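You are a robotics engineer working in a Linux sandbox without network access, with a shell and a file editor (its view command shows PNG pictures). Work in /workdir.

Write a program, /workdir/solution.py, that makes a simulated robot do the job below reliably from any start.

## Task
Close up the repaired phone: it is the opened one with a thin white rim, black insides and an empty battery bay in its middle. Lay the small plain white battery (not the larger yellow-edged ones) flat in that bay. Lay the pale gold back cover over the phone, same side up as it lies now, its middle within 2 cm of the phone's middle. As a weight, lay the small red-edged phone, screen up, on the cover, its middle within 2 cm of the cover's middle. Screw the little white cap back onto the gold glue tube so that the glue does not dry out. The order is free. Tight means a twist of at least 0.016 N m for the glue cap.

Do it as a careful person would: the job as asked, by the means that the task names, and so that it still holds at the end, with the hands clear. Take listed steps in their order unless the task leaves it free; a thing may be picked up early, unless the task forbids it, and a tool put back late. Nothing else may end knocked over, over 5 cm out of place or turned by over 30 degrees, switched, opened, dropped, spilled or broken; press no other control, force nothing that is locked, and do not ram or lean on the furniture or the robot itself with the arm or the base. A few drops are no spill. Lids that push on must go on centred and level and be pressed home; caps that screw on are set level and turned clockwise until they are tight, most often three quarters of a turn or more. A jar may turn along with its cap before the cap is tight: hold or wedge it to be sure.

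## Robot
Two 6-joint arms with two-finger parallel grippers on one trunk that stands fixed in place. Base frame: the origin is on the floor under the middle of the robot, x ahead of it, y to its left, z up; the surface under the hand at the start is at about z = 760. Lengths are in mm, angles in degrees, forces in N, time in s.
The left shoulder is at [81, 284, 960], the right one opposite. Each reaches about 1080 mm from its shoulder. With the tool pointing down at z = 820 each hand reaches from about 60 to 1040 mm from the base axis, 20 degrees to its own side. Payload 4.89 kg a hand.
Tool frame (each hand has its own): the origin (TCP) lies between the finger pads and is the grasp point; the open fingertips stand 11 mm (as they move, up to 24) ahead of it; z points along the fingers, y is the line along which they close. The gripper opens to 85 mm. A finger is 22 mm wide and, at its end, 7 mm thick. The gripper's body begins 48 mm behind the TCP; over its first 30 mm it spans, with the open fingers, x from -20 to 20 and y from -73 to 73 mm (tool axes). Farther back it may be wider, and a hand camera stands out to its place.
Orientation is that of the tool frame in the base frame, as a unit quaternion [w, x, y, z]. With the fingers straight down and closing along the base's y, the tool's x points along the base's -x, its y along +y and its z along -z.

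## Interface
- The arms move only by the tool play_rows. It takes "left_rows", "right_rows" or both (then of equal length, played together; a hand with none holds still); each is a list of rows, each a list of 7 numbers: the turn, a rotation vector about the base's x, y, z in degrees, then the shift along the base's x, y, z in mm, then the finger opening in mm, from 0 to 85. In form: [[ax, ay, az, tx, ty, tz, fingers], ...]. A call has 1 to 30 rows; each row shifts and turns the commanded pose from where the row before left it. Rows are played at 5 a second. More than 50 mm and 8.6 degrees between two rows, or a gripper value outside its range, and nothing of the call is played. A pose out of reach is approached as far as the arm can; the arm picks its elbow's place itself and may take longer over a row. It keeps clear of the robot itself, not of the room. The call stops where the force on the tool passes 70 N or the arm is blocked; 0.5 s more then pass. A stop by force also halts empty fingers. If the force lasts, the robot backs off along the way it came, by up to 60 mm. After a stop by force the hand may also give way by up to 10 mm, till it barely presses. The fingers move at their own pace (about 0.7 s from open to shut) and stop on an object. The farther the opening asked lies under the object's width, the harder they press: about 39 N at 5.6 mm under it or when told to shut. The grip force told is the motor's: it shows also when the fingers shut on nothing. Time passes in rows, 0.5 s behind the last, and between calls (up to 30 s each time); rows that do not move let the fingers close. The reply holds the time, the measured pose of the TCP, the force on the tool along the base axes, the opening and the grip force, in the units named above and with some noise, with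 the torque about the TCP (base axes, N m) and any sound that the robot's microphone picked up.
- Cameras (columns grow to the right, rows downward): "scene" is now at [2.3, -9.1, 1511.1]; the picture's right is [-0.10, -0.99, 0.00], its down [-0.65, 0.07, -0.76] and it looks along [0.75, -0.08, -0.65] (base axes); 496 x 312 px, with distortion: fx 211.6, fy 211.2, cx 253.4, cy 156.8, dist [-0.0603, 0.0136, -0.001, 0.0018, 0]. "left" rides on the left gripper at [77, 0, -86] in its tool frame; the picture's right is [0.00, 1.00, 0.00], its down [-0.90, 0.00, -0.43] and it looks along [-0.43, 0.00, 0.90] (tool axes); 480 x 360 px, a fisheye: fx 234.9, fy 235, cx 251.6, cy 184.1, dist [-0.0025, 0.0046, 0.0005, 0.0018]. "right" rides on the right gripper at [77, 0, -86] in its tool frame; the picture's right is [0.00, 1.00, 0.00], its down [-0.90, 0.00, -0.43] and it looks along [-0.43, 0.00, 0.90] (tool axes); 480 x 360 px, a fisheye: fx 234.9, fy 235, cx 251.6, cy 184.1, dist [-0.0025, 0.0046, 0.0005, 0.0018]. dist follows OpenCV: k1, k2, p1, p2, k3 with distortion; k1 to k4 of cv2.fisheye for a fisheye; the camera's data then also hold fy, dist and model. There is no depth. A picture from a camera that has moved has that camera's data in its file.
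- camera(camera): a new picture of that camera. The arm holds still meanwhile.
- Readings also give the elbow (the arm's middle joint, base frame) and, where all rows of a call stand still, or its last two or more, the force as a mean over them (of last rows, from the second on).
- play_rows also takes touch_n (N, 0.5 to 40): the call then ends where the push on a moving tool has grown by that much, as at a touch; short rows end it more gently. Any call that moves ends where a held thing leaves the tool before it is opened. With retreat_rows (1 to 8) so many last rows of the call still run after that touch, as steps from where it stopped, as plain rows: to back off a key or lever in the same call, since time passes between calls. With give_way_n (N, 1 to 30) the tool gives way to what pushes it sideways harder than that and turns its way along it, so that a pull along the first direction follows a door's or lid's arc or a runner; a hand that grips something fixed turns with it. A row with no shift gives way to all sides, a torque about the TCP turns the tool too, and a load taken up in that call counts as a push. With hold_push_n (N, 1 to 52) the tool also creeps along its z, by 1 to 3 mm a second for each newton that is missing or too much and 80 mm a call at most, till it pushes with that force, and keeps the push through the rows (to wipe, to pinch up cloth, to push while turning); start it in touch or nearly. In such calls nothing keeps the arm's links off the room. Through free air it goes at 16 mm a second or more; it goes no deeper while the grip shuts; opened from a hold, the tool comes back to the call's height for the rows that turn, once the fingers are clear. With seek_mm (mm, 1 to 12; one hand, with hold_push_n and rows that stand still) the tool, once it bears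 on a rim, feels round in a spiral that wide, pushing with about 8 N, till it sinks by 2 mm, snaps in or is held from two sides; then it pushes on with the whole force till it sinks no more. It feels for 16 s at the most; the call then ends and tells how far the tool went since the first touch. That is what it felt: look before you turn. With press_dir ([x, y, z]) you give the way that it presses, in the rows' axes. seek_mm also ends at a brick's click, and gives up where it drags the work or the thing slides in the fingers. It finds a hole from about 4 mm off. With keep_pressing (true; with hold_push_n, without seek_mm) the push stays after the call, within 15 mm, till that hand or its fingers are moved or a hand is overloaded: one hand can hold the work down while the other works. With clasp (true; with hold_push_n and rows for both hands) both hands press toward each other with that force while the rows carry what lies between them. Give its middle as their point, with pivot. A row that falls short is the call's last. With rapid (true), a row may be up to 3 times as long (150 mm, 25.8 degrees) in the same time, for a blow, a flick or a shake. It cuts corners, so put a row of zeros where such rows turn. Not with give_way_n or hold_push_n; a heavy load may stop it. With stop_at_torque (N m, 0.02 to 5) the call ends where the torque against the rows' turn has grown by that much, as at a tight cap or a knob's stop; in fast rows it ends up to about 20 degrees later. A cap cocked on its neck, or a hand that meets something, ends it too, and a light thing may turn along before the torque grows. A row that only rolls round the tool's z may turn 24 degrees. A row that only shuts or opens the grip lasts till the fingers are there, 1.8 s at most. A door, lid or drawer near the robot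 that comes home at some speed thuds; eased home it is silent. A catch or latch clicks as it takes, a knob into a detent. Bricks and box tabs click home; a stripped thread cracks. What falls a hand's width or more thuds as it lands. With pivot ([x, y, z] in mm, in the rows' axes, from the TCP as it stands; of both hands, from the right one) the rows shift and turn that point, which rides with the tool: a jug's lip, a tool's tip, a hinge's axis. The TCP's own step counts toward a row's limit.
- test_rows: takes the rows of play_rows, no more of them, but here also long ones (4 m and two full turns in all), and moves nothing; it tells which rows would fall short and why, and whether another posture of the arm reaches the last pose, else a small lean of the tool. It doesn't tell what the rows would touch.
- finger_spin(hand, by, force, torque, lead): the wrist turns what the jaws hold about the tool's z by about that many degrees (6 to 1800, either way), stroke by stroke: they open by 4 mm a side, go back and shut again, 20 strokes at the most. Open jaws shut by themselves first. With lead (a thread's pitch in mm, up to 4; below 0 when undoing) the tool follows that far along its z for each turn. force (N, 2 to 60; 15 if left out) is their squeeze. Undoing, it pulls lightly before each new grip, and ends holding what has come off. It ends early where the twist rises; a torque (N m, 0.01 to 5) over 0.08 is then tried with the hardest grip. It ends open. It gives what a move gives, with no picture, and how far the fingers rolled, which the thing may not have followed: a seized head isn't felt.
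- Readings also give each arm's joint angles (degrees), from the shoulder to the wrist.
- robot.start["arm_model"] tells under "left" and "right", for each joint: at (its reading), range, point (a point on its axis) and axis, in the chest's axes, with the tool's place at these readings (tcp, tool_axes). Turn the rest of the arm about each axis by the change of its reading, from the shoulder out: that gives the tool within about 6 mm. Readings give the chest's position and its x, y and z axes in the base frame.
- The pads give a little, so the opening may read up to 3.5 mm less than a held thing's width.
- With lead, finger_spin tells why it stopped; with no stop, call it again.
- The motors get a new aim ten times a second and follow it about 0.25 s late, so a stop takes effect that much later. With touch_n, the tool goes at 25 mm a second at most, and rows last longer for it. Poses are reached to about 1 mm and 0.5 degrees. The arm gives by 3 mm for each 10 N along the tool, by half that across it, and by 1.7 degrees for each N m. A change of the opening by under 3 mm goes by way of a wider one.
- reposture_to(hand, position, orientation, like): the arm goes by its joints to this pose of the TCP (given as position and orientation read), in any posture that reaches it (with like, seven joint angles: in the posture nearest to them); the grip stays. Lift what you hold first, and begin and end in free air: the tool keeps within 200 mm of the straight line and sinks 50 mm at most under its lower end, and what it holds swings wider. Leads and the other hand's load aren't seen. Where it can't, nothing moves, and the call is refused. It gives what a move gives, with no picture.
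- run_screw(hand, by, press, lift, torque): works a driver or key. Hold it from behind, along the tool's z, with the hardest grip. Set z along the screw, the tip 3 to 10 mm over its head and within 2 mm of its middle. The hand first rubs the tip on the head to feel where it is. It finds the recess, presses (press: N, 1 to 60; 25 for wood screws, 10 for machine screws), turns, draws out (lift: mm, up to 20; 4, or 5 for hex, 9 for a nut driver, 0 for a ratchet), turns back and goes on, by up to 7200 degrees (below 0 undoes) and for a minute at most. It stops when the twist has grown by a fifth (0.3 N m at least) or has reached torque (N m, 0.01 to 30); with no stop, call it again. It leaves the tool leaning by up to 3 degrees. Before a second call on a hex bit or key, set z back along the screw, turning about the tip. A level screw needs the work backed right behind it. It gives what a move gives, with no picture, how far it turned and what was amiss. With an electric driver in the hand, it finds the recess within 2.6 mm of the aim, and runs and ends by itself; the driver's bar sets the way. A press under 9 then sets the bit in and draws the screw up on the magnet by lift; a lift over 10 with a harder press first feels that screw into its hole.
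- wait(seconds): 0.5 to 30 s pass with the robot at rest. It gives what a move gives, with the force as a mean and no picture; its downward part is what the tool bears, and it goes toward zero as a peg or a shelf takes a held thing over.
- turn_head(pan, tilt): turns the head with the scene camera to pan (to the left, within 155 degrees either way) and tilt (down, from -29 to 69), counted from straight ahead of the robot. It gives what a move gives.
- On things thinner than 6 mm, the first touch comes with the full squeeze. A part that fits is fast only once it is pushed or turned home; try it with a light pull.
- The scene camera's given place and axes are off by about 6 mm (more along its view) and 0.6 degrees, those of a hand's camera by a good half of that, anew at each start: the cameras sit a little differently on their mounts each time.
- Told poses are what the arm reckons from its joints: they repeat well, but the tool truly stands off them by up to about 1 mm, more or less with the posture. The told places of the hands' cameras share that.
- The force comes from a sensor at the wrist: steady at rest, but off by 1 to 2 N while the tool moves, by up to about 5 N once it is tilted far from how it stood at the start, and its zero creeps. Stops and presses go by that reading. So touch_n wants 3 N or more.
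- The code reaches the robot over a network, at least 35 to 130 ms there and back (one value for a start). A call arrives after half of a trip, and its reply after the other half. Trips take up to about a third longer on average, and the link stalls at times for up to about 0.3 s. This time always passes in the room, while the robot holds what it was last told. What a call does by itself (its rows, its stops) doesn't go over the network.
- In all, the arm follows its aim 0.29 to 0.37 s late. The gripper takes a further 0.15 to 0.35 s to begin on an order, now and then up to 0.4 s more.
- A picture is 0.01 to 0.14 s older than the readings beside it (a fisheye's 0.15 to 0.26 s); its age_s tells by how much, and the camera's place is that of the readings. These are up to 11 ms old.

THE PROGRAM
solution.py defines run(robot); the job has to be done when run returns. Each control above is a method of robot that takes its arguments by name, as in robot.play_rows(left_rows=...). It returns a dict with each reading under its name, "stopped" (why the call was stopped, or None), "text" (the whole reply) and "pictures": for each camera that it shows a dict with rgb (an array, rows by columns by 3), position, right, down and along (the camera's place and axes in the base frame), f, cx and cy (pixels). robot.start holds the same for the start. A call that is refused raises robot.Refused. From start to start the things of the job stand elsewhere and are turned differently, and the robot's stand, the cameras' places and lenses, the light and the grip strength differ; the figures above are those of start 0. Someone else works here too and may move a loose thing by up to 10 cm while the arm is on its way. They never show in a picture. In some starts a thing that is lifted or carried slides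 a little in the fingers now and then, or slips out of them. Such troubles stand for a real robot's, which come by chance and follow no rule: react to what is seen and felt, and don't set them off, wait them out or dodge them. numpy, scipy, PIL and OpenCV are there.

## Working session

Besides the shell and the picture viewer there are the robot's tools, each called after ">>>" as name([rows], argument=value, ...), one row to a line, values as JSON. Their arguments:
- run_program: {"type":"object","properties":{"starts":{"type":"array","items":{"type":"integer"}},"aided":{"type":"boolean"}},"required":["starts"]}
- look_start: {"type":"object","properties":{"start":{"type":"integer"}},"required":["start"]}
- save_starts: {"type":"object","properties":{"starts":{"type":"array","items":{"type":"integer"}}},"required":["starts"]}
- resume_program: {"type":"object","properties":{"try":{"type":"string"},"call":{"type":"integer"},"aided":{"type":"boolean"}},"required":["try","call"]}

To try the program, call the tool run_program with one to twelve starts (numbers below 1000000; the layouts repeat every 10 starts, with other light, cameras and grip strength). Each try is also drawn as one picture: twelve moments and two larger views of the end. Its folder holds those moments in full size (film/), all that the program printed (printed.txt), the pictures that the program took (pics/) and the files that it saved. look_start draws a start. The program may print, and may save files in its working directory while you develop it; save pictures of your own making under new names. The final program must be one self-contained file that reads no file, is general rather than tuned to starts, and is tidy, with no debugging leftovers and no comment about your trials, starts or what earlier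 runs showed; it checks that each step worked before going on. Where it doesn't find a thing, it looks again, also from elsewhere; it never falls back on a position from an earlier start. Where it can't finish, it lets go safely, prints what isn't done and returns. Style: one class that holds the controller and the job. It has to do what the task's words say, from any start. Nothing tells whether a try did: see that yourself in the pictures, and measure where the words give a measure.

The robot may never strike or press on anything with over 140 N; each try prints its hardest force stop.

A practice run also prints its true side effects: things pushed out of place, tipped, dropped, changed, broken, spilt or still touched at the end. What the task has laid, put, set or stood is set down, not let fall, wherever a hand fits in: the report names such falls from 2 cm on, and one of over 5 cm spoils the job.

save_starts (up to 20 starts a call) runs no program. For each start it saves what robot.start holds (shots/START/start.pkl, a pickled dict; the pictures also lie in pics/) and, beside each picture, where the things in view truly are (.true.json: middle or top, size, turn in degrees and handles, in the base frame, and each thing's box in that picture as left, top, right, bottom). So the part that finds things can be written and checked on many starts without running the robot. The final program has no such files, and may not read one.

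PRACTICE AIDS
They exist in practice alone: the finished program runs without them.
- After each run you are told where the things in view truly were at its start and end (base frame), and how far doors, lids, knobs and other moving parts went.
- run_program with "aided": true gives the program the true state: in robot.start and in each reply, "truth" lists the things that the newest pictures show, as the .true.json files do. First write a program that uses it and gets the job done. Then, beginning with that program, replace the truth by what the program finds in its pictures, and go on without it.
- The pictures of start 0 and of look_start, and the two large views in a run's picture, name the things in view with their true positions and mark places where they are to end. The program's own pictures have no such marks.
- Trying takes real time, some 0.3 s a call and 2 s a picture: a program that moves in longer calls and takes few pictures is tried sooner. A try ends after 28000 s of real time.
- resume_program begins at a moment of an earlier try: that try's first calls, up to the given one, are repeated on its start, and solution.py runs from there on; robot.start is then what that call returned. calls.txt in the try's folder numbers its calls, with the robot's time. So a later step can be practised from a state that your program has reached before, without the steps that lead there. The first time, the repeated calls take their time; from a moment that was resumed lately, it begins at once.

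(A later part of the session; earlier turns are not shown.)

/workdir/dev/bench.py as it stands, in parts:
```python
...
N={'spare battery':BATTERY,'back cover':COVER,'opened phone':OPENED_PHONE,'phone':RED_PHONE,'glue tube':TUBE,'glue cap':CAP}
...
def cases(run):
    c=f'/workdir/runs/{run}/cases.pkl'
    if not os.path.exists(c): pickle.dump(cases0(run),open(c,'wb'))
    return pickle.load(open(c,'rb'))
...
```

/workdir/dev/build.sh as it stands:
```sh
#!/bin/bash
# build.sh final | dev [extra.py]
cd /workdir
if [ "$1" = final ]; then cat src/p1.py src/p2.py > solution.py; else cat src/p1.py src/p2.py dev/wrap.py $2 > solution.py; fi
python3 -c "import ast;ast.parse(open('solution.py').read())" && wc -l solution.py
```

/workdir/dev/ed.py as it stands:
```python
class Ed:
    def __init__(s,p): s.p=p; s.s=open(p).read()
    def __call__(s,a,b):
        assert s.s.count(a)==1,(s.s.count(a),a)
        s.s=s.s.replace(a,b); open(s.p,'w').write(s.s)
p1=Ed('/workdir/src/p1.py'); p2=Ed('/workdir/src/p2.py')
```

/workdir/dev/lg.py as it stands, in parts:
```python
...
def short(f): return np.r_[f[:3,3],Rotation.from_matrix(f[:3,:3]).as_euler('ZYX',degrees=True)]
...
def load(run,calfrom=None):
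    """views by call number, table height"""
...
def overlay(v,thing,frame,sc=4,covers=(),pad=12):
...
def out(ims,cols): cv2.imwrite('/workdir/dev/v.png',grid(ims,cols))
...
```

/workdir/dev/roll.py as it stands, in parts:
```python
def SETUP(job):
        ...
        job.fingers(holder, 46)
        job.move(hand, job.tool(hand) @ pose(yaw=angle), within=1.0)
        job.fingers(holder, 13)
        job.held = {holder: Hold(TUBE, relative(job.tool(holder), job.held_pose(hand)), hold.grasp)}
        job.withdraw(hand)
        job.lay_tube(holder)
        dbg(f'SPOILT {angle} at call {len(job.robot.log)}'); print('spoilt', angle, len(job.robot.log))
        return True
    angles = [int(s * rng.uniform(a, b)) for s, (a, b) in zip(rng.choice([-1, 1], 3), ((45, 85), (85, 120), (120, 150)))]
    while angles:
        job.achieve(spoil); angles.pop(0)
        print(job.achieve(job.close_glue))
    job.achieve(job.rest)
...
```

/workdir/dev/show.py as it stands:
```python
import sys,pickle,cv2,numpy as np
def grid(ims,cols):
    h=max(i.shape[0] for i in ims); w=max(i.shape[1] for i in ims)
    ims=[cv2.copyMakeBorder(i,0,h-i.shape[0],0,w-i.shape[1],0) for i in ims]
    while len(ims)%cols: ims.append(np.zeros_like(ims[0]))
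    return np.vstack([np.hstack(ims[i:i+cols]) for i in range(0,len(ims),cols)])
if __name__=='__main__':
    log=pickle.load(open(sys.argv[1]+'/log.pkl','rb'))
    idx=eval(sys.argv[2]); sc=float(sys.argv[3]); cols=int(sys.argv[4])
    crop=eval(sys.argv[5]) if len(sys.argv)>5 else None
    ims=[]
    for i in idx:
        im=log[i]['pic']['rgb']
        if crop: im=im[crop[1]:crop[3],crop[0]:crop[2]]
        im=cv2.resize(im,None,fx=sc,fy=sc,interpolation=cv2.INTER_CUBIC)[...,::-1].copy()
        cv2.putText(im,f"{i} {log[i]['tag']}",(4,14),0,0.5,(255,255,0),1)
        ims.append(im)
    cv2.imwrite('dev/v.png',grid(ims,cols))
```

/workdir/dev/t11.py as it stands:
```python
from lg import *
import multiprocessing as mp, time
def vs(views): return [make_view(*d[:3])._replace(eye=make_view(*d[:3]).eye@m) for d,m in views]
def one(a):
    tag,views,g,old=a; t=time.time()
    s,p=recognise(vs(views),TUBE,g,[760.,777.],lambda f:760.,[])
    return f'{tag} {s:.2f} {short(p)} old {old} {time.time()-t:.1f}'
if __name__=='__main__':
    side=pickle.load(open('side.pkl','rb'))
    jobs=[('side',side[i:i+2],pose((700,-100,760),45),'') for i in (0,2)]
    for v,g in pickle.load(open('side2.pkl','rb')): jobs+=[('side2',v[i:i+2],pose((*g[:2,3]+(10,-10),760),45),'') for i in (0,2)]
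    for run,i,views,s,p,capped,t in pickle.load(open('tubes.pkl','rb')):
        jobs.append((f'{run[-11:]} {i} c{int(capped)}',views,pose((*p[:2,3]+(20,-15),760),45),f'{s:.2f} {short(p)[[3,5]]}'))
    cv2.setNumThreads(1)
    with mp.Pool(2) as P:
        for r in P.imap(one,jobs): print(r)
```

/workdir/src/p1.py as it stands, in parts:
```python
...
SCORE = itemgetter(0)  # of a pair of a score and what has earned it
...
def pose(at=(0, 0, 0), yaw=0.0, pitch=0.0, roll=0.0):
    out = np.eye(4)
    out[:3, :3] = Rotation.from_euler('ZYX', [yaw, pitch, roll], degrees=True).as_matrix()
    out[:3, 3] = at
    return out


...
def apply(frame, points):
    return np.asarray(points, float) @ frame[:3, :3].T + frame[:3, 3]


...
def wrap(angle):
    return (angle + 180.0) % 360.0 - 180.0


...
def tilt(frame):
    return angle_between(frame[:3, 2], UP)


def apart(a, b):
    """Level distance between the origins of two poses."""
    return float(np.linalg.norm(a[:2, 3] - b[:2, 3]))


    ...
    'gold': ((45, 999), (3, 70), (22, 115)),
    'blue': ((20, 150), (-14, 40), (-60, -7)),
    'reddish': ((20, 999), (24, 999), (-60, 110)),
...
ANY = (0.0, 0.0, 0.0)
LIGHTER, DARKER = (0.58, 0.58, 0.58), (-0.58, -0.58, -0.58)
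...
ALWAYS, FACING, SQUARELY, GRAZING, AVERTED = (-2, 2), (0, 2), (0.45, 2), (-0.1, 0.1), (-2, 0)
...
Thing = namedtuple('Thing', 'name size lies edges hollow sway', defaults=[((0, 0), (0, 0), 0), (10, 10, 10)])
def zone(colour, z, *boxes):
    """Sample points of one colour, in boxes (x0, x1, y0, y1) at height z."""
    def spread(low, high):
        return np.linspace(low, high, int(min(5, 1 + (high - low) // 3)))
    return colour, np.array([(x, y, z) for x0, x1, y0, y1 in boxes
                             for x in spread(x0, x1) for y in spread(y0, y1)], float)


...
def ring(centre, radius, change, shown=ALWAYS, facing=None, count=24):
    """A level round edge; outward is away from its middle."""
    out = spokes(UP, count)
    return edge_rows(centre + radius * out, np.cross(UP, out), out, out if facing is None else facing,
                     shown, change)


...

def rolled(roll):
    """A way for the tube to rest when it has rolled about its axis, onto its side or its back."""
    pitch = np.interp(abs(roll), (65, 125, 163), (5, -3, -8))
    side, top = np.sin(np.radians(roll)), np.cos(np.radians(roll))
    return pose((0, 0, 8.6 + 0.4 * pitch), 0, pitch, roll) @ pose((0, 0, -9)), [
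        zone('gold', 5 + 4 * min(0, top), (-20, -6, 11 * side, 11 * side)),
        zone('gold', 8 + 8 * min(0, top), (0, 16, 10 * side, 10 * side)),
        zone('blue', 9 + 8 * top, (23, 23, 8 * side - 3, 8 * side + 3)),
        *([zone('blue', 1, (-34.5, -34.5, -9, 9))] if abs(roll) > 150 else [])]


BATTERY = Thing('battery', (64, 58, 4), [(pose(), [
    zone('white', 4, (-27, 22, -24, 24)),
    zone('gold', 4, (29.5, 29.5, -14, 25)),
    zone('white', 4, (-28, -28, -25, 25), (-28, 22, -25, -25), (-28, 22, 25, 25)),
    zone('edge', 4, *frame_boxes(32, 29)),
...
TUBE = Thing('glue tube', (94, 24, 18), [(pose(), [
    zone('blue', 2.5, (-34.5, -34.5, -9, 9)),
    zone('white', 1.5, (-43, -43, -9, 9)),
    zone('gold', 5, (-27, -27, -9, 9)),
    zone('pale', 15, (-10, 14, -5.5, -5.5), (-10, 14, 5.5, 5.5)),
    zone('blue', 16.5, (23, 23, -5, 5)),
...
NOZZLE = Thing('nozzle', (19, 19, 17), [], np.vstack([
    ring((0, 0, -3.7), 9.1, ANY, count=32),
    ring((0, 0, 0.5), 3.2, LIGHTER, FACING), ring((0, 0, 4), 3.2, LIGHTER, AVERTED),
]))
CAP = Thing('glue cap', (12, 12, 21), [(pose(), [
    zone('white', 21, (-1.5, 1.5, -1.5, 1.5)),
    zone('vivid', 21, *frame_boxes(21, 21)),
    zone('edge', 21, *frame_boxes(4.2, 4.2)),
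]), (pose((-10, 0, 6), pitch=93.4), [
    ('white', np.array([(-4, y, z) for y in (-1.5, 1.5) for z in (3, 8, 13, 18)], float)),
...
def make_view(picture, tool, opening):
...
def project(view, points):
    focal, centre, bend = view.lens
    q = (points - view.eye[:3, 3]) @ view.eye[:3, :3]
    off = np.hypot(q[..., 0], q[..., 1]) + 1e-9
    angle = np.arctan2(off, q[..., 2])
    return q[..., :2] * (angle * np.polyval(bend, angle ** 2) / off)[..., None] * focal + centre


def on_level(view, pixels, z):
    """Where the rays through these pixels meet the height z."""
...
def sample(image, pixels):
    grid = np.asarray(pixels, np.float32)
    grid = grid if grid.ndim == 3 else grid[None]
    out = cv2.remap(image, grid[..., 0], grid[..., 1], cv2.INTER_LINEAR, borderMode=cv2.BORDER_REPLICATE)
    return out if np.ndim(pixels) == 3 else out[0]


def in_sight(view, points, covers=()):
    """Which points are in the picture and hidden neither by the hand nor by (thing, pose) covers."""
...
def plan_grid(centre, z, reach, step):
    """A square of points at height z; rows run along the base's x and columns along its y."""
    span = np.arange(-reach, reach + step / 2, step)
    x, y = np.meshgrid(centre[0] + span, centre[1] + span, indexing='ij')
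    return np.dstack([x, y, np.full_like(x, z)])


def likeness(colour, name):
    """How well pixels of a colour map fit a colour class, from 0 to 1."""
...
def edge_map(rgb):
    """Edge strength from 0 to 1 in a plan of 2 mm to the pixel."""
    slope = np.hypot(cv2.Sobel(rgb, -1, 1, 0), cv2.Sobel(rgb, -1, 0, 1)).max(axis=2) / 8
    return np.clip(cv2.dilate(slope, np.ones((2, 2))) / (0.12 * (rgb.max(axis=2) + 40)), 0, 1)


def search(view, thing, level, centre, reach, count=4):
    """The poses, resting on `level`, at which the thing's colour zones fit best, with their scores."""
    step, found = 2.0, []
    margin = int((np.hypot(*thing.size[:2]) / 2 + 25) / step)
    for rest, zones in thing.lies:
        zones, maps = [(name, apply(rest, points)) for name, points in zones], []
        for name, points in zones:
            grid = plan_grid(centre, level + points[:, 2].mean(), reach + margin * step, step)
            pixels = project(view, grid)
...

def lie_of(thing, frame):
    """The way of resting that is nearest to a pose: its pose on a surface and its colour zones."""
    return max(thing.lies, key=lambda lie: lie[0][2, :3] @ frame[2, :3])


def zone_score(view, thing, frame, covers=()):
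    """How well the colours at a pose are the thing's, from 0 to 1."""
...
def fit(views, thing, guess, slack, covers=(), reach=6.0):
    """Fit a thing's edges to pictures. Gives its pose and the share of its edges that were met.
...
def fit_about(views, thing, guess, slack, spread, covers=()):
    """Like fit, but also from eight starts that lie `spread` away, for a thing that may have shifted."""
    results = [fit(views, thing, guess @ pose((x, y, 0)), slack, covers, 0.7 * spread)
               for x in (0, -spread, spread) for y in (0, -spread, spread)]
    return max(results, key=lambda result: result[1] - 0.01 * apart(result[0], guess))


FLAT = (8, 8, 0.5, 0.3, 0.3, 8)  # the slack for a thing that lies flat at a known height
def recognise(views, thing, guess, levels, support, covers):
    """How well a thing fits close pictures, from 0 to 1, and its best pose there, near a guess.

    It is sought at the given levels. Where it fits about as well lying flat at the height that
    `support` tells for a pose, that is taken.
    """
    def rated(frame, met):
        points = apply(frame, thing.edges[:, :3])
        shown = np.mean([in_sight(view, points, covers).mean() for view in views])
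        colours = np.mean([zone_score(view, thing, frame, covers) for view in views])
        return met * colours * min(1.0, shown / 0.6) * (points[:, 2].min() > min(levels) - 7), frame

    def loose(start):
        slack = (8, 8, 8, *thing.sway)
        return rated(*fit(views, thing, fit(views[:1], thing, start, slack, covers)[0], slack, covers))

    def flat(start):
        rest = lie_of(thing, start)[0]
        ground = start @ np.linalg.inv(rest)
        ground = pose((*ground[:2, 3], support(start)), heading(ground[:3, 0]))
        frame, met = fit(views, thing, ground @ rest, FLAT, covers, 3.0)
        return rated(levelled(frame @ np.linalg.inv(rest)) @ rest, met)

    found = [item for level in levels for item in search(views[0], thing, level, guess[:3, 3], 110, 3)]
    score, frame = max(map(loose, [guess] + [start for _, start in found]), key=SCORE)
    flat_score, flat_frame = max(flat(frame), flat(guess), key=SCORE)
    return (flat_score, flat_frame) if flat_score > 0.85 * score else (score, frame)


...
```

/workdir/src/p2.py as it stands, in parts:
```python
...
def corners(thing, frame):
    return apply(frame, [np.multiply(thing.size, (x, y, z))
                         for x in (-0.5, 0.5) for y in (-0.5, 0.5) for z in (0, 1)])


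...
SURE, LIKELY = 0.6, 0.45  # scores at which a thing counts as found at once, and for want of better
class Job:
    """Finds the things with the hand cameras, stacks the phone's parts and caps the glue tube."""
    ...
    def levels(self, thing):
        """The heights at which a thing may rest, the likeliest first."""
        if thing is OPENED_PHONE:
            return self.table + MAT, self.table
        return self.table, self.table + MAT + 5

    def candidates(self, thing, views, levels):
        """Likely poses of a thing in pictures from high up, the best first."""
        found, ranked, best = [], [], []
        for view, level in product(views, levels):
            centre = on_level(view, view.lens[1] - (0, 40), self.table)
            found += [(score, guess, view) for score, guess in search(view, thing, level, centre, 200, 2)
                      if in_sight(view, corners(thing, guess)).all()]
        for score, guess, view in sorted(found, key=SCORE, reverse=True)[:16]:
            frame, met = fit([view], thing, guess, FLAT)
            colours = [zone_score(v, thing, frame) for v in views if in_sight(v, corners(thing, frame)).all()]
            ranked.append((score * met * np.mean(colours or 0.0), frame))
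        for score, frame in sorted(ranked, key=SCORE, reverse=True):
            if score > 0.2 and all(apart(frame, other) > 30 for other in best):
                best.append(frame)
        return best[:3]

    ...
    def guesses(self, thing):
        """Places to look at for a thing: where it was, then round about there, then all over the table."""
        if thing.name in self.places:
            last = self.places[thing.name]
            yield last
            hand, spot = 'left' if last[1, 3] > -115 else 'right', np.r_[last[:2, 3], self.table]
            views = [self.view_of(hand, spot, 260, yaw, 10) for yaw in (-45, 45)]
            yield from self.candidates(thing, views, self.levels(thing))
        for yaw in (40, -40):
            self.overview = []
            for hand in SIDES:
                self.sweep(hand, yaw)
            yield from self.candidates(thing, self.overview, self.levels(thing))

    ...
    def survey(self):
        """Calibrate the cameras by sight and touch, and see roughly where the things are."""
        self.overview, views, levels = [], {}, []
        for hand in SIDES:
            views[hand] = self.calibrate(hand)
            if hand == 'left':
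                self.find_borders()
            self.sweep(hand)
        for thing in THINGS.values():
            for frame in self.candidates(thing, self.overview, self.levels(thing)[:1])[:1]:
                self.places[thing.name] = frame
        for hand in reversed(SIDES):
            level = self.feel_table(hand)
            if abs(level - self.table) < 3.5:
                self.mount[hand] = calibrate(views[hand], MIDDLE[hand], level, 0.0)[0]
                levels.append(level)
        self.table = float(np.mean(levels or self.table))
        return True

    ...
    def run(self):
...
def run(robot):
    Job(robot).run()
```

```bash
cd /workdir/dev; cat > t13.py <<'E'
from lg import *
def vs(views): return [make_view(*d[:3])._replace(eye=make_view(*d[:3]).eye@m) for d,m in views]
v,g=pickle.load(open('side2.pkl','rb'))[0]; V=vs(v)
for w in V: print([ (n,round(float(likeness(sample(w.colour,project(w,apply(g,p))),n).mean()),2)) for n,p in lie_of(TUBE,g)[1]])
for s,f in search(V[0],TUBE,760,g[:3,3],110,3): print('%.2f'%s,short(f))
ims=[overlay(V[0],TUBE,pose((595.2,-208.1,786.6),-5,6.5,74.7),3),overlay(V[1],TUBE,pose((595.2,-208.1,786.6),-5,6.5,74.7),3)]
W,z,log=load('022_start40'); idx=[i for i in W if 1236<i<1286][:40]; print(idx)
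keep=[]
for pair,n in (([i for i in idx if i<=1245][-2:],None),([i for i in idx if i<=1285][-2:],(575.4,35.1,877.3))):
    keep.append([(W.d[i],W.m[W.d[i][3]]) for i in pair])
    for i in pair:
        w=W[i]; c=project(w,np.array((575.4,35.1,887.))).astype(int)
        ims.append(cv2.resize(w.rgb[c[1]-45:c[1]+45,c[0]-45:c[0]+45],None,fx=4,fy=4,interpolation=cv2.INTER_CUBIC).clip(0,255).astype(np.uint8)[...,::-1].copy())
        if n: ims.append(overlay(w,CAP,pose(n),6,pad=15))
pickle.dump(keep,open('captop.pkl','wb'))
out(ims,4)
E
python3 t13.py
```

```text
[('gold', 0.83), ('gold', 1.0), ('blue', 0.87)]
[('gold', 1.0), ('gold', 1.0), ('blue', 1.0)]
[('gold', 0.91), ('gold', 1.0), ('blue', 1.0)]
[('gold', 0.97), ('gold', 1.0), ('blue', 0.68)]
1.00 [662.7 -98.2 766.8  42.    5.   65. ]
1.00 [662.5 -91.8 772.6  30.   -3.  125. ]
1.00 [ 669.9 -104.5  772.6   30.    -3.  -125. ]
1.00 [ 662.2 -101.2  766.8   30.     5.   -65. ]
0.82 [ 657.  -106.   766.8 -168.     5.   -65. ]
0.81 [ 656.7 -105.2  766.8 -132.     5.    65. ]
0.81 [ 657.  -109.8  772.6 -144.    -3.   125. ]
0.81 [ 648.3  -97.9  772.6 -144.    -3.  -125. ]
0.67 [ 653.5 -103.4  774.3 -150.    -8.   180. ]
0.66 [ 673.7 -165.   772.6  -84.    -3.   125. ]
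0.66 [ 659.  -166.5  772.6  -84.    -3.  -125. ]
0.63 [ 653.8 -105.2  773.9 -144.    -8.  -163. ]
0.63 [ 709.9 -100.1  766.8  174.     5.    65. ]
0.62 [ 654.8 -105.7  773.9 -150.    -8.   163. ]
0.58 [580.3  10.  766.8  78.    5.  -65. ]
[1237, 1239, 1243, 1245, 1260, 1262, 1272, 1277, 1279, 1283, 1285]
```

View /workdir/dev/v.png

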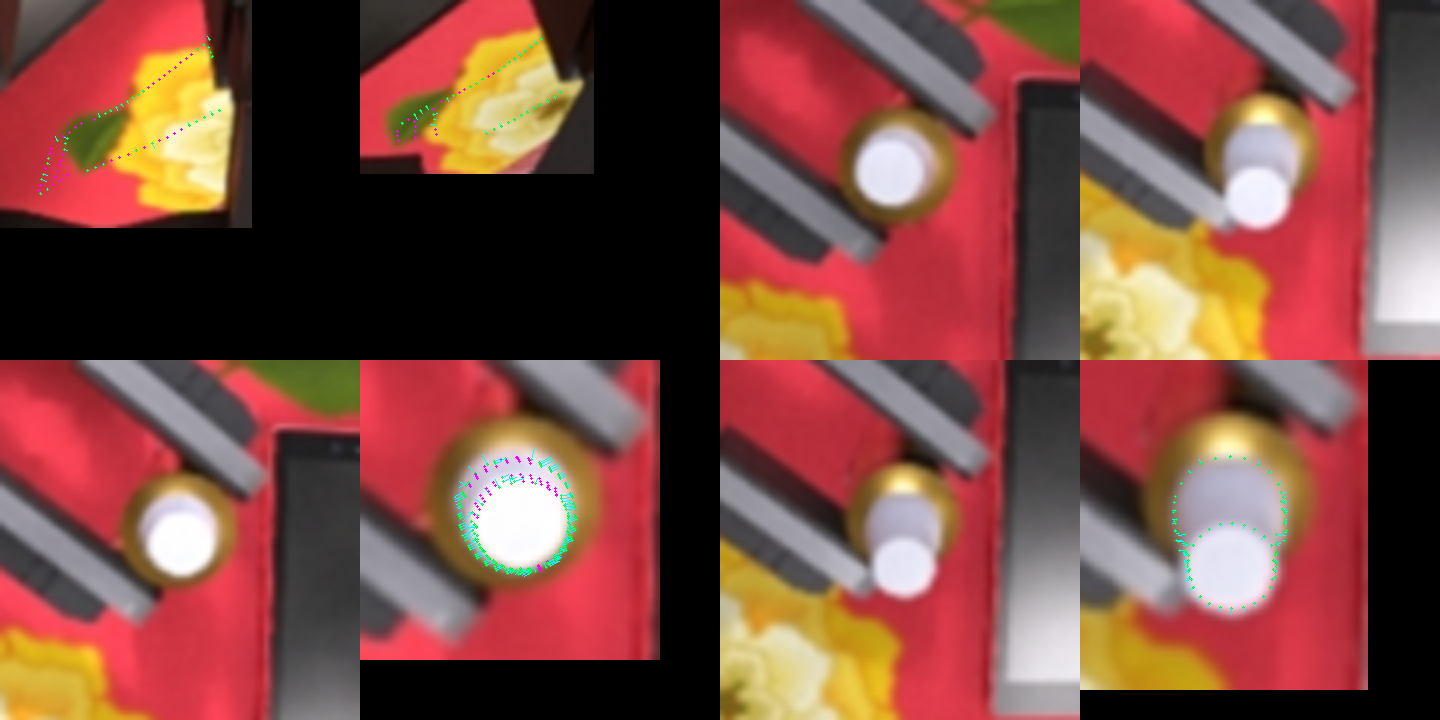

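```bash
cd /workdir/dev; cat > e.py <<'E'
from ed import *
p1("""                score, x, y, yaw = rows[rows[:, 0].argmax()]
                found.append((score, pose((x, y, level), yaw) @ rest))
                far = np.hypot(rows[:, 1] - x, rows[:, 2] - y) > max(15, thing.size[1] / 3)
                rows = rows[far | (np.abs(wrap(rows[:, 3] - yaw)) > 40) & (thing is not CAP)]
""","""                best = rows[rows[:, 0].argmax()]
                offsets = np.column_stack([rows[:, :3] - best[:3], wrap(rows[:, 3] - best[3])])
                near = np.hypot(offsets[:, 1], offsets[:, 2]) <= max(15, thing.size[1] / 3)
                alike = near & (np.abs(offsets[:, 3]) <= 40)
                score, x, y, yaw = best + offsets[alike & (offsets[:, 0] > -0.02)].mean(axis=0)
                found.append((score, pose((x, y, level), yaw) @ rest))
                rows = rows[~(near if thing is CAP else alike)]
""")
p1("""CAP_ON_TUBE = CAP._replace(lies=[(pose(), [zone('pale', z, (-2.5, 2.5, -2.5, 2.5)) for z in (3, 11, 19)])])
""","""# The cap on the tube: its colours from the side, and its edges and the shoulder's as seen from its tip.
CAP_ON_TUBE = CAP._replace(
    lies=[(pose(), [zone('pale', z, (-2.5, 2.5, -2.5, 2.5)) for z in (3, 11, 19)])],
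    edges=np.vstack([ring((0, 0, -3.7), 9.1, ANY, count=32), ring((0, 0, 0), 6, ANY, FACING),
                     ring((0, 0, 21), 4.5, DARKER)]))
""")
p2("tip = NOZZLE if hand in self.held else CAP\n","tip = NOZZLE if hand in self.held else CAP_ON_TUBE\n")
E
python3 e.py; cat > t14.py <<'E'
from lg import *
def vs(views): return [make_view(*d[:3])._replace(eye=make_view(*d[:3]).eye@m) for d,m in views]
for v in pickle.load(open('captop.pkl','rb')):
    for d in ((0,0),(4,3),(-5,1)):
        for th in (CAP,CAP_ON_TUBE):
            f,m=fit_about(vs(v),th,pose((575.4+d[0],35.1+d[1],877)),(4,4,1,.3,.3,.3),4); print('%.2f'%m,f[:3,3],end=' | ')
        print()
E
python3 t14.py; OMP_NUM_THREADS=1 python3 t11.py | cut -c1-130 | sed 's/_start/_/' > t11.out; head -16 t11.out; awk 'NR>16{printf "%s ", $4}' t11.out; tail -n +17 t11.out | grep -v " 0\. *\] old" | cut -c1-100; ls *.py | tr '\n' ' '; sed -n 1,60p bench.py
```

```text
0.56 [576.8  36.3 877.4] | 0.72 [577.3  36.  877.3] | 
0.55 [576.9  36.2 877.5] | 0.71 [577.2  36.1 877.3] | 
0.55 [576.9  36.3 877.4] | 0.71 [577.2  36.1 877.3] | 
0.55 [575.4  35.2 877.5] | 0.69 [576.   35.3 877.3] | 
0.55 [575.4  35.2 877.5] | 0.68 [576.   35.3 877.3] | 
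0.55 [575.4  35.2 877.5] | 0.70 [576.   35.3 877.3] | 
side 0.62 [ 721.9 -142.1  773.    96.3   -3.   125. ] old  2.9
side 0.73 [ 721.4 -143.8  772.8   96.8   -3.   125. ] old  2.4
side2 0.69 [660.2 -95.9 767.3  46.5   5.   65. ] old  2.3
side2 0.62 [659.4 -95.5 769.7  46.6   4.1  73.1] old  2.4
side2 0.78 [709.    8.7 766.4  43.8   5.   65. ] old  2.7
side2 0.63 [709.3   8.8 766.5  44.2   3.3  72.6] old  2.4
015_32 465 c0 0.83 [ 768.  -102.3  757.8   44.5   -0.9    2. ] old 0.76 [44.5  0. ] 3.0
015_32 522 c1 0.65 [ 768.2 -106.9  759.4   41.5    0.     0. ] old 0.74 [41.2  0. ] 3.0
015_33 1046 c0 0.72 [ 669.1 -103.8  759.7   45.2    0.     0. ] old 0.71 [45.4  0. ] 2.6
015_33 1092 c0 0.77 [ 671.5 -102.8  759.7   46.     0.     0. ] old 0.77 [46.1  0. ] 2.7
015_33 1149 c0 0.59 [ 671.3 -102.7  760.    45.5    0.     0. ] old 0.67 [45.2  3.4] 2.7
015_33 1173 c0 0.71 [ 670.8 -102.3  759.7   45.6    0.     0. ] old 0.71 [45.6  0. ] 2.6
015_33 1227 c1 0.62 [ 596.    38.7  773.7 -154.9   -8.   163. ] old 0.48 [-156.9  180. ] 2.8
015_33 1242 c1 0.74 [ 594.9   41.3  773.7 -152.7   -8.   163. ] old 0.75 [-153.6  167.1] 2.7
015_33 1285 c1 0.74 [ 590.5   48.5  773.7 -161.4   -8.  -163. ] old 0.49 [-154.4 -173.1] 2.7
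015_33 1321 c1 0.78 [ 475.2   13.6  773.8  173.    -8.  -163. ] old 0.68 [174.5 180. ] 2.7
0.73 0.74 0.75 0.74 0.84 0.72 0.72 0.78 0.71 0.71 0.75 0.80 0.91 0.87 0.81 0.86 0.67 0.79 0.60 0.82 0.82 0.75 0.75 0.74 0.73 0.72 0.79 0.72 0.73 0.83 0.64 0.71 0.72 0.65 0.75 0.67 0.53 0.76 0.68 0.77 0.66 015_34 1451 c0 0.84 [ 670.1 -103.6  757.4   44.9   -0.9   -1.8] old 0.81 [44.7  0. ] 2.8
015_39 161 c0 0.72 [769.3  -1.8 757.2  44.6  -1.    1.4] old 0.64 [44.6  0. ] 2.9
015_39 213 c1 0.78 [508.7  59.1 757.5 135.4   0.8  -2.5] old 0.82 [135.3  -2.8] 2.9
base.py bench.py cal.py col.py e.py e1.py e2.py e3.py e4.py e5.py e6.py ed.py faults.py geo.py lg.py mont.py off.py p1_v1.py p1_v2.py p1_v3.py p1_v4.py p2_v1.py p2_v2.py p2_v3.py p2_v4.py rd.py roll.py show.py t1.py t10.py t11.py t12.py t13.py t14.py t2.py t3.py t4.py t5.py t6.py t7.py t8.py t9.py tab.py tr.py truth.py tubes.py wrap.py x1.py """offline recognise bench on aided runs: bench.py run[,run] [names]"""
from lg import *
import multiprocessing as mp
N={'spare battery':BATTERY,'back cover':COVER,'opened phone':OPENED_PHONE,'phone':RED_PHONE,'glue tube':TUBE,'glue cap':CAP}
def tpose(th,t):
    c=np.array(t['centre']); yaw=t['yaw']+90
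    if th is TUBE: return pose((c[0],c[1],760),yaw)
    if th is CAP: return pose((c[0],c[1],760),0)
    f=pose(c-UP*th.size[2]/2,yaw)
    if t['tilt']<2: f[2,3]=t['foot_top_z'][0]+(0.7 if th is not OPENED_PHONE and t['foot_top_z'][0]>770 else 0)
    return f@pose((-2.4,0,0)) if th is BATTERY else f
def cases(run):
    c=f'/workdir/runs/{run}/cases.pkl'
    if not os.path.exists(c): pickle.dump(cases0(run),open(c,'wb'))
    return pickle.load(open(c,'rb'))
def cases0(run):
    V,z,log=load(run); last={}; out=[]; seen=set()
    for i,(n,kw,rep) in enumerate(log):
        if not isinstance(rep,dict): continue
        for t in rep.get('truth') or []:
            if t.get('name') in N and (t['name']!='phone' or t['size'][0]==62): last[t['name']]=t
        if n=='camera' and i-2 in V and i>30 and V.d[i][2]>80:
            d=relative(V.tool(i-2),V.tool(i))[:3,3]
            if np.abs(d-(25,-60,0)).max()<4:
                spot=apply(V.tool(i),(20,30,72))
                key=(tuple((spot[:2]/25).round()),round(yaw_of(V.tool(i))/40),str([(k,t['centre']) for k,t in last.items() if np.hypot(*(spot[:2]-t['centre'][:2]))<130]))
                if key not in seen: seen.add(key); out.append((i,[(V.d[j],V.m[V.d[j][3]]) for j in (i-2,i)],spot,dict(last),z))
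    return out
def one(a):
    run,(i,views,spot,last,z),names=a; rows=[]
    views=[make_view(*d[:3]) for d,m in views]; views=[v._replace(eye=v.eye@m[1]) for v,m in zip(views,a[1][1])]
    for k,th in N.items():
        if k not in last or (names and th.name.split()[-1] not in names and th.name.split()[0] not in names): continue
        t=last[k]; f=tpose(th,t); d=np.hypot(*(spot[:2]-t['centre'][:2]))
        cov=[(N[o],tpose(N[o],u)) for o,u in last.items() if o!=k and N[o] in (BATTERY,COVER,RED_PHONE) and u['centre'][2]>t['centre'][2]+1]
        levels=[z,z+12]+({BATTERY.name:[z+16,z+19],COVER.name:[z+19.5],RED_PHONE.name:[z+20.5]}.get(th.name,[]))
        if d<45:
            g=shifted(f,(1,-1,0))
            s,p=recognise(views,th,g,levels,cov); e=corners(th,p).mean(0)-t['centre']+(p[:3,0]*2.4 if th is BATTERY else 0)
            over=[o.name[:3] for o,u in cov if apart(u,f)<70]
            rows.append(f'T {th.name:12s} {s:.2f} {run[4:]}:{i} e={e} yaw{wrap(heading(p[:3,0])-t["yaw"]-90):.0f} tilt {tilt(p):.0f}/{t["tilt"]} {over or ""}')
        elif d>220 and names:
            s,p=recognise(views,th,pose(spot),levels,cov)
            if s>0.4: rows.append(f'F {th.name:12s} {s:.2f} {run[4:]}:{i} {short(p)}')
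    return rows
if __name__=='__main__':
    names=sys.argv[2].split(',') if len(sys.argv)>2 else None
    jobs=[(r,c,names) for r in sys.argv[1].split(',') for c in cases(r)]
    cv2.setNumThreads(1)
    with mp.Pool(2) as P: rows=sum(P.map(one,jobs,1),[])
    print(len(jobs),'cases'); print('\n'.join(r.replace('  ',' ') for r in sorted(rows)))
```

```bash
cd /workdir/dev; cat > sb.py <<'E'
"""survey bench: candidates of all things in the overview pictures of aided runs"""
from bench import *
import time
def one(run):
    V,z,log=load(run); idx=[i for i in V if i<=40][:19]; views=[V[i] for i in idx]; tr={}
    for n,kw,rep in log[:44]:
        if isinstance(rep,dict):
            for t in rep.get('truth') or []:
                if t.get('name') in N and (t['name']!='phone' or t['size'][0]==62): tr[t['name']]=t
    del log
    job=Job.__new__(Job); job.table=z; out=[run[4:]]
    for k,th in N.items():
        if len(sys.argv)>2 and sys.argv[2] not in k: continue
        t0=time.time(); c=job.candidates(th,views,job.levels(th)[:1])
        out.append(f"{k[-5:]} {[int(np.hypot(*(f[:2,3]-tr[k]['centre'][:2]))) for f in c]} t{int(tilt(c[0])) if c else ''} {time.time()-t0:.0f}s")
    return ' | '.join(out)
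if __name__=='__main__':
    cv2.setNumThreads(1)
    with mp.Pool(2,maxtasksperchild=1) as P:
        for r in P.imap(one,sys.argv[1].split(',')): print(r,flush=True)
E
OMP_NUM_THREADS=1 timeout 560 python3 sb.py 019_start0,019_start1,019_start2,019_start4,020_start5,020_start9,021_start3,021_start7,021_start8,016_start21,016_start27,016_start32,015_start39,022_start43
```

```text
start0 | ttery [1, 143, 484] t0 3s | cover [1] t0 4s | phone [1, 499, 181] t0 4s | phone [0] t0 4s |  tube [11] t124 28s | e cap [1, 109] t0 6s
start1 | ttery [2, 492, 297] t0 3s | cover [0, 448, 494] t0 4s | phone [0, 338, 396] t0 4s | phone [0] t0 4s |  tube [14, 660] t65 29s | e cap [0, 111] t0 6s
start2 | ttery [1, 116, 186] t0 3s | cover [1, 278, 270] t0 4s | phone [1, 538, 329] t0 4s | phone [0] t0 4s |  tube [15] t124 31s | e cap [0, 92] t0 7s
start4 | ttery [3, 396] t0 3s | cover [1, 442, 360] t0 4s | phone [2, 219] t0 4s | phone [0] t0 4s |  tube [1] t124 27s | e cap [1, 124, 95] t0 7s
start5 | ttery [3, 244, 303] t0 3s | cover [1, 382] t0 4s | phone [1, 497, 499] t0 4s | phone [1] t0 4s |  tube [275] t65 27s | e cap [0] t0 7s
start9 | ttery [2, 278] t0 3s | cover [1, 335, 194] t0 4s | phone [2, 544, 630] t0 4s | phone [0] t0 4s |  tube [302] t124 29s | e cap [1, 110, 127] t0 7s
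start3 | ttery [3, 666, 280] t0 3s | cover [0, 421, 391] t0 3s | phone [1, 218, 352] t0 4s | phone [0] t0 4s |  tube [7] t65 30s | e cap [0, 95] t0 7s
start7 | ttery [2] t0 3s | cover [1, 529, 411] t0 4s | phone [0, 201, 415] t0 5s | phone [0] t0 4s |  tube [11] t65 31s | e cap [0, 94] t0 7s
start8 | ttery [2, 599] t0 3s | cover [0] t0 4s | phone [0, 220, 352] t0 4s | phone [1] t0 4s |  tube [8] t65 30s | e cap [0, 115, 134] t0 7s
start21 | ttery [1, 294] t0 3s | cover [1, 454, 433] t0 4s | phone [0, 505, 170] t0 5s | phone [0] t0 5s |  tube [10, 609] t65 32s | e cap [0, 97, 128] t0 7s
start27 | ttery [2, 161] t0 3s | cover [1] t0 4s | phone [1] t0 4s | phone [0] t0 4s |  tube [0] t0 30s | e cap [1, 125] t0 8s
start32 | ttery [1, 179] t0 3s | cover [0, 289, 235] t0 4s | phone [1, 539, 543] t0 5s | phone [0] t0 4s |  tube [2] t124 34s | e cap [0, 128, 114] t0 9s
start39 | ttery [2, 280] t0 4s | cover [1, 399, 171] t0 4s | phone [0, 591, 226] t0 7s | phone [0] t0 5s |  tube [282] t124 38s | e cap [0, 138] t0 8s
start43 | ttery [4, 280, 603] t0 3s | cover [0] t0 4s | phone [0, 351, 217] t0 5s | phone [0] t0 5s |  tube [649, 10] t124 32s | e cap [0, 96] t0 7s
```

```bash
cd /workdir/dev; cat > t15.py <<'E'
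from bench import *
def one(a):
    run,(i,views,spot,last,z)=a
    vs=[make_view(*d[:3]) for d,m in views]; vs=[v._replace(eye=v.eye@m[1]) for v,m in zip(vs,views)]
    s,p=recognise(vs,TUBE,pose(spot),[z,z+17],lambda f:z,[])
    return s,run,i,short(p),int(np.hypot(*(p[:2,3]-last['glue tube']['centre'][:2])))
if __name__=='__main__':
    jobs=[]
    for r in ['015_start32','015_start33','015_start34','015_start39','016_start21','016_start27','016_start32','016_start33']:
        for c in cases(r):
            i,views,spot,last,z=c
            if 'glue tube' in last and np.hypot(*(spot[:2]-last['glue tube']['centre'][:2]))>170: jobs.append((r,c))
    cv2.setNumThreads(1); print(len(jobs)); jobs=jobs[::2]
    with mp.Pool(2) as P: rows=P.map(one,jobs,1)
    for r in sorted(rows,key=SCORE)[::-1][:12]: print('%.2f'%r[0],*r[1:])
E
OMP_NUM_THREADS=1 timeout 560 python3 t15.py
```

```text
242
0.52 015_start32 114 [926.7 135.2 765.7  93.5  -0.5  75.7] 285
0.50 015_start32 207 [937.2 129.8 765.2 -96.6  -1.6 -51.6] 287
0.47 015_start33 432 [991.8 417.2 769.8  67.3  -2.6  57.6] 612
0.47 015_start33 347 [976.7 399.4 791.2  81.1  -5.5  69.5] 589
0.46 015_start32 169 [ 927.2  128.9  772.3  -89.2   -5.2 -102.7] 280
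0.46 015_start32 241 [937.4 128.9 768.3 -95.   -3.7 -54. ] 286
0.42 015_start34 751 [1024.9  149.6  767.6   80.7    0.9  -75.1] 436
0.41 015_start34 558 [ 671.8 -373.6  763.3  145.3    5.   -65. ] 270
0.40 016_start33 180 [ 642.1 -354.4  785.8  144.4    0.1  -88.4] 252
0.40 015_start34 238 [ 866.2 -346.9  785.9  120.7    4.8   90.3] 313
0.39 015_start32 96 [926.6 135.5 768.9  94.9   0.6  76.8] 285
0.39 016_start21 76 [ 489.2  -11.8  788.2 -145.3    4.4  -55.1] 247
```

```bash
cd /workdir/dev; cat > e.py <<'E'
from ed import *
s=open('../src/p1.py').read()
a=s.index("def rolled"); b=s.index("BATTERY = Thing('battery',")
p1(s[a:b],'''def rolled(roll):
    """A way for the tube to rest on the cloth when it has rolled onto its side or its back."""
    pitch = np.interp(abs(roll), (65, 125, 163), (5, -3, -8))
    rest = pose((0, 0, 8.6 + 0.4 * pitch), 0, pitch, roll) @ pose((0, 0, -9))
    side, top = np.sin(np.radians(roll)), np.cos(np.radians(roll))
    return rest, [
        zone('blue', 9 + 8 * top, (23, 23, 8 * side - 3, 8 * side + 3)),
        zone('gold', 5 + 4 * min(0, top), (-20, -6, 11 * side, 11 * side)),
        zone('gold', 8 + 8 * min(0, top), (0, 16, 10 * side, 10 * side)),
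        zone('grey', 9, (34, 37, 0, 0)),
        *(('vivid', apply(np.linalg.inv(rest), zone('vivid', 0, (-30, 30, y, y))[1])) for y in (-22, 22)),
        *([zone('blue', 1, (-34.5, -34.5, -9, 9))] if abs(roll) > 150 else [])]


''')
p1("""'blue': ((20, 150), (-14, 40), (-60, -7)),""","""'blue': ((20, 150), (-14, 24), (-60, -7)),""")
s=open('../src/p1.py').read()
a=s.index("def search("); b=s.index("def lie_of")
p1(s[a:b],'''def search(view, thing, lie, level, centre, reach, count):
    """The poses on `level` at which the colour zones of one way of resting fit best, with their scores."""
    step, rest, maps, rows, found = 2.0, lie[0], [], [], []
    margin = int((np.hypot(*thing.size[:2]) / 2 + 25) / step)
    zones = [(name, apply(rest, points)) for name, points in lie[1]]
    for name, points in zones:
        grid = plan_grid(centre, level + points[:, 2].mean(), reach + margin * step, step)
        pixels = project(view, grid)
        fitness = (edge_map(sample(view.rgb, pixels)) if name == 'edge'
                   else likeness(sample(view.colour, pixels), name))
        maps.append(np.where(in_sight(view, grid), fitness, 0.3).astype(np.float32).ravel())
    seeds = np.zeros(grid.shape[:2], bool)
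    stride = 1 if thing.size[1] < 30 else 2
    seeds[margin:-margin:stride, margin:-margin:stride] = True
    seeds = np.flatnonzero(seeds & in_sight(view, grid))
    for yaw in range(0, 360, 6):
        places, score = seeds, np.ones(len(seeds))
        for (_, points), fitness in zip(zones, maps):
            cells = np.rint(apply(pose(yaw=yaw), points)[:, :2] / step).astype(int)
            share = fitness[places[:, None] + cells @ (len(grid), 1)].mean(axis=1)
            places, score = places[share > 0.15], (score * share)[share > 0.15]
        rows.append(np.column_stack([score ** (1 / len(zones)), grid.reshape(-1, 3)[places, :2],
                                     np.full(len(score), yaw)]))
    rows = np.vstack(rows)
    while len(found) < count and rows[:, 0].max(initial=0) > 0.35:
        best = rows[rows[:, 0].argmax()]
        offsets = np.column_stack([rows[:, :3] - best[:3], wrap(rows[:, 3] - best[3])])
        near = np.hypot(offsets[:, 1], offsets[:, 2]) <= max(15, thing.size[1] / 3)
        alike = near & (np.abs(offsets[:, 3]) <= 40)
        score, x, y, yaw = best + offsets[alike & (offsets[:, 0] > -0.02)].mean(axis=0)
        found.append((score, pose((x, y, level), yaw) @ rest))
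        rows = rows[~(near if thing is CAP else alike)]
    return found


''')
p1("""    found = [item for level in levels for item in search(views[0], thing, level, guess[:3, 3], 110, 3)]
    score, frame = max(map(loose, [guess] + [start for _, start in found]), key=SCORE)
""","""    starts = [start for lie, level in product(thing.lies, levels)
              for _, start in search(views[0], thing, lie, level, guess[:3, 3], 110, 3)]
    score, frame = max(map(loose, [guess] + starts), key=SCORE)
""")
s=open('../src/p2.py').read()
a=s.index("    def candidates("); b=s.index("        for score, frame in sorted(ranked")
p2(s[a:b],'''    def candidates(self, thing, views, lies, levels):
        """Likely poses of a thing in pictures from high up, the best first."""
        ranked, best = [], []
        for lie in lies:
            found = []
            for view, level in product(views, levels):
                centre = on_level(view, view.lens[1] - (0, 40), self.table)
                found += [(score, guess, view) for score, guess in search(view, thing, lie, level, centre, 200, 2)
                          if in_sight(view, corners(thing, guess)).all()]
            for score, guess, view in sorted(found, key=SCORE, reverse=True)[:16]:
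                frame, met = fit([view], thing, guess, FLAT)
                colours = [zone_score(v, thing, frame) for v in views if in_sight(v, corners(thing, frame)).all()]
                ranked.append((score * met * np.mean(colours or 0.0), frame))
''')
p2("self.candidates(thing, views, self.levels(thing))","self.candidates(thing, views, thing.lies, self.levels(thing))")
p2("self.candidates(thing, self.overview, self.levels(thing))","self.candidates(thing, self.overview, thing.lies, self.levels(thing))")
p2("self.candidates(thing, self.overview, self.levels(thing)[:1])","self.candidates(thing, self.overview, thing.lies[:1], self.levels(thing)[:1])")
E
python3 e.py; sed -i 's/job.candidates(th,views,job.levels(th)\[:1\])/job.candidates(th,views,th.lies if len(sys.argv)>2 else th.lies[:1],job.levels(th)[:1])/' sb.py
OMP_NUM_THREADS=1 python3 t11.py | cut -c1-130 | sed 's/_start/_/' > t11.out; head -16 t11.out; awk 'NR>16{printf "%s ", $4}' t11.out; tail -n +17 t11.out | grep -v " 0\. *\] old" | cut -c1-100;  OMP_NUM_THREADS=1 timeout 400 python3 t15.py | head -7
```

```text
side 0.66 [ 721.9 -142.2  773.    96.3   -3.   125. ] old  3.0
side 0.75 [ 721.4 -143.8  772.8   96.8   -3.   125. ] old  3.0
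side2 0.72 [660.2 -95.9 767.3  46.5   5.   65. ] old  2.9
side2 0.64 [659.4 -95.5 769.7  46.6   4.1  73.1] old  2.8
side2 0.78 [709.    8.7 766.4  43.8   5.   65. ] old  3.4
side2 0.65 [709.3   8.8 766.6  44.2   3.4  72.6] old  2.9
015_32 465 c0 0.83 [ 768.  -102.3  757.8   44.5   -0.9    2. ] old 0.76 [44.5  0. ] 3.3
015_32 522 c1 0.65 [ 768.2 -106.9  759.4   41.5    0.     0. ] old 0.74 [41.2  0. ] 3.4
015_33 1046 c0 0.72 [ 669.1 -103.8  759.7   45.2    0.     0. ] old 0.71 [45.4  0. ] 3.2
015_33 1092 c0 0.77 [ 671.5 -102.8  759.7   46.     0.     0. ] old 0.77 [46.1  0. ] 3.1
015_33 1149 c0 0.59 [ 671.3 -102.7  760.    45.5    0.     0. ] old 0.67 [45.2  3.4] 3.2
015_33 1173 c0 0.71 [ 670.8 -102.3  759.7   45.6    0.     0. ] old 0.71 [45.6  0. ] 3.2
015_33 1227 c1 0.69 [ 596.    38.7  773.7 -154.9   -8.   163. ] old 0.48 [-156.9  180. ] 3.2
015_33 1242 c1 0.77 [ 594.9   41.3  773.7 -152.7   -8.   163. ] old 0.75 [-153.6  167.1] 3.4
015_33 1285 c1 0.76 [ 590.6   48.5  773.7 -161.4   -8.  -163. ] old 0.49 [-154.4 -173.1] 3.2
015_33 1321 c1 0.76 [ 475.2   13.6  773.8  173.    -8.  -163. ] old 0.68 [174.5 180. ] 3.2
0.73 0.74 0.75 0.74 0.83 0.72 0.72 0.78 0.71 0.71 0.75 0.80 0.91 0.87 0.81 0.85 0.67 0.79 0.60 0.81 0.82 0.75 0.75 0.74 0.73 0.72 0.79 0.72 0.72 0.83 0.64 0.71 0.71 0.65 0.75 0.67 0.53 0.76 0.68 0.77 0.66 015_34 1451 c0 0.83 [ 670.1 -103.6  757.5   44.9   -0.9   -1.9] old 0.81 [44.7  0. ] 3.5
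015_39 161 c0 0.72 [769.3  -1.8 757.2  44.6  -1.    1.4] old 0.64 [44.6  0. ] 3.3
015_39 213 c1 0.78 [508.7  59.1 757.5 135.4   0.8  -2.5] old 0.82 [135.3  -2.8] 3.4
242
0.57 015_start33 285 [993.2 417.2 769.4  57.7   1.1  56.2] 612
0.50 015_start34 238 [ 878.7 -372.6  765.2  145.2    3.   -81.2] 341
0.48 015_start33 432 [980.8 401.7 780.5  60.8   5.7  60.8] 593
0.47 015_start33 534 [ 707.7 -320.5  771.1  -50.7   -3.2 -110.5] 220
0.42 016_start21 76 [ 479.   -34.2  768.9 -112.2   -4.3  141.7] 249
0.41 015_start33 257 [614.9 151.7 784.1 118.4   3.2 -72.4] 260
```

```bash
cd /workdir/dev; R=019_start0,019_start1,019_start2,019_start4,020_start5,020_start9,021_start3,021_start7,021_start8,016_start21,016_start27,016_start32,015_start39,022_start43; OMP_NUM_THREADS=1 timeout 280 python3 sb.py $R | sed 's/ t0 [0-9]*s//g'; OMP_NUM_THREADS=1 timeout 290 python3 sb.py $R tube
```

```text
start0 | ttery [1, 143, 484] | cover [1] | phone [1, 499, 181] | phone [0] |  tube [1] | e cap [1]
start1 | ttery [2, 492, 297] | cover [0, 448, 494] | phone [0, 338, 396] | phone [0] |  tube [0] | e cap [0]
start2 | ttery [1, 116, 186] | cover [1, 278, 270] | phone [1, 538, 329] | phone [0] |  tube [0] | e cap [0, 133]
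start4 | ttery [3, 396] | cover [1, 442, 360] | phone [2, 219] | phone [0] |  tube [1] | e cap [1, 134]
start5 | ttery [3, 244, 303] | cover [1, 382] | phone [1, 497, 499] | phone [1] |  tube [0] | e cap [0]
start9 | ttery [2, 278] | cover [1, 335, 194] | phone [2, 544, 630] | phone [0] |  tube [1] | e cap [1, 127]
start3 | ttery [3, 666, 280] | cover [0, 421, 391] | phone [1, 218, 352] | phone [0] |  tube [1] | e cap [0]
start7 | ttery [2] | cover [1, 529, 411] | phone [0, 201, 415] | phone [0] |  tube [0] | e cap [0, 110]
start8 | ttery [2, 599] | cover [0] | phone [0, 220, 352] | phone [1] |  tube [0, 487] | e cap [0, 134]
start21 | ttery [1, 294] | cover [1, 454, 433] | phone [0, 505, 170] | phone [0] |  tube [1] | e cap [0, 128]
start27 | ttery [2, 161] | cover [1] | phone [1] | phone [0] |  tube [0] | e cap [1, 125]
start32 | ttery [1, 179] | cover [0, 289, 235] | phone [1, 539, 543] | phone [0] |  tube [0] | e cap [0, 128]
start39 | ttery [2, 280] | cover [1, 399, 171] | phone [0, 591, 226] | phone [0] |  tube [1] | e cap [0, 138]
start43 | ttery [4, 280, 603] | cover [0] | phone [0, 351, 217] | phone [0] |  tube [0] | e cap [0, 136]
start0 |  tube [1, 379, 387] t0 37s
start1 |  tube [0, 665, 609] t0 37s
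start2 |  tube [0, 615] t0 37s
start4 |  tube [1, 275, 608] t0 39s
start5 |  tube [0, 381] t0 38s
start9 |  tube [1, 271, 376] t0 40s
start3 |  tube [1, 609, 661] t0 41s
start7 |  tube [0, 599, 599] t0 38s
start8 |  tube [0, 659, 344] t0 39s
start21 |  tube [1, 669, 279] t0 39s
start27 |  tube [0, 317, 620] t0 37s
start32 |  tube [0, 617, 283] t0 37s
start39 |  tube [1, 325, 368] t0 36s
start43 |  tube [0, 660] t0 37s
```

```bash
cd /workdir/dev; cat > e.py <<'E'
from ed import *
p2('''        """Look for a thing from close by, if need be twice. Gives a score and its pose.

        A thing that was seen before is the likelier the nearer it is to where it was.
        """
        best = 0.0, guess
        for turn in (0, 100):
''','''        """Look for a thing from close by, if need be from two sides. Gives a score and its pose.

        A thing that was seen before is the likelier the nearer it is to where it was. What shows
        away from the middle of the pictures only tells where to look next.
        """
        best = 0.0, guess
        for turn in (0, 100, 0):
''')
p2('''            best = max(best, (min(score, SURE) if apart(frame, guess) > 30 else score, frame), key=SCORE)
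''','''            best = max(best, (score * (apart(frame, guess) < 30), frame), key=SCORE)
''')
E
python3 e.py
sed -i 's/((45, 85), (85, 120), (120, 150))/((72, 95), (95, 112), (112, 130))/' roll.py; ./build.sh dev dev/roll.py
```

```text
1671 solution.py
```

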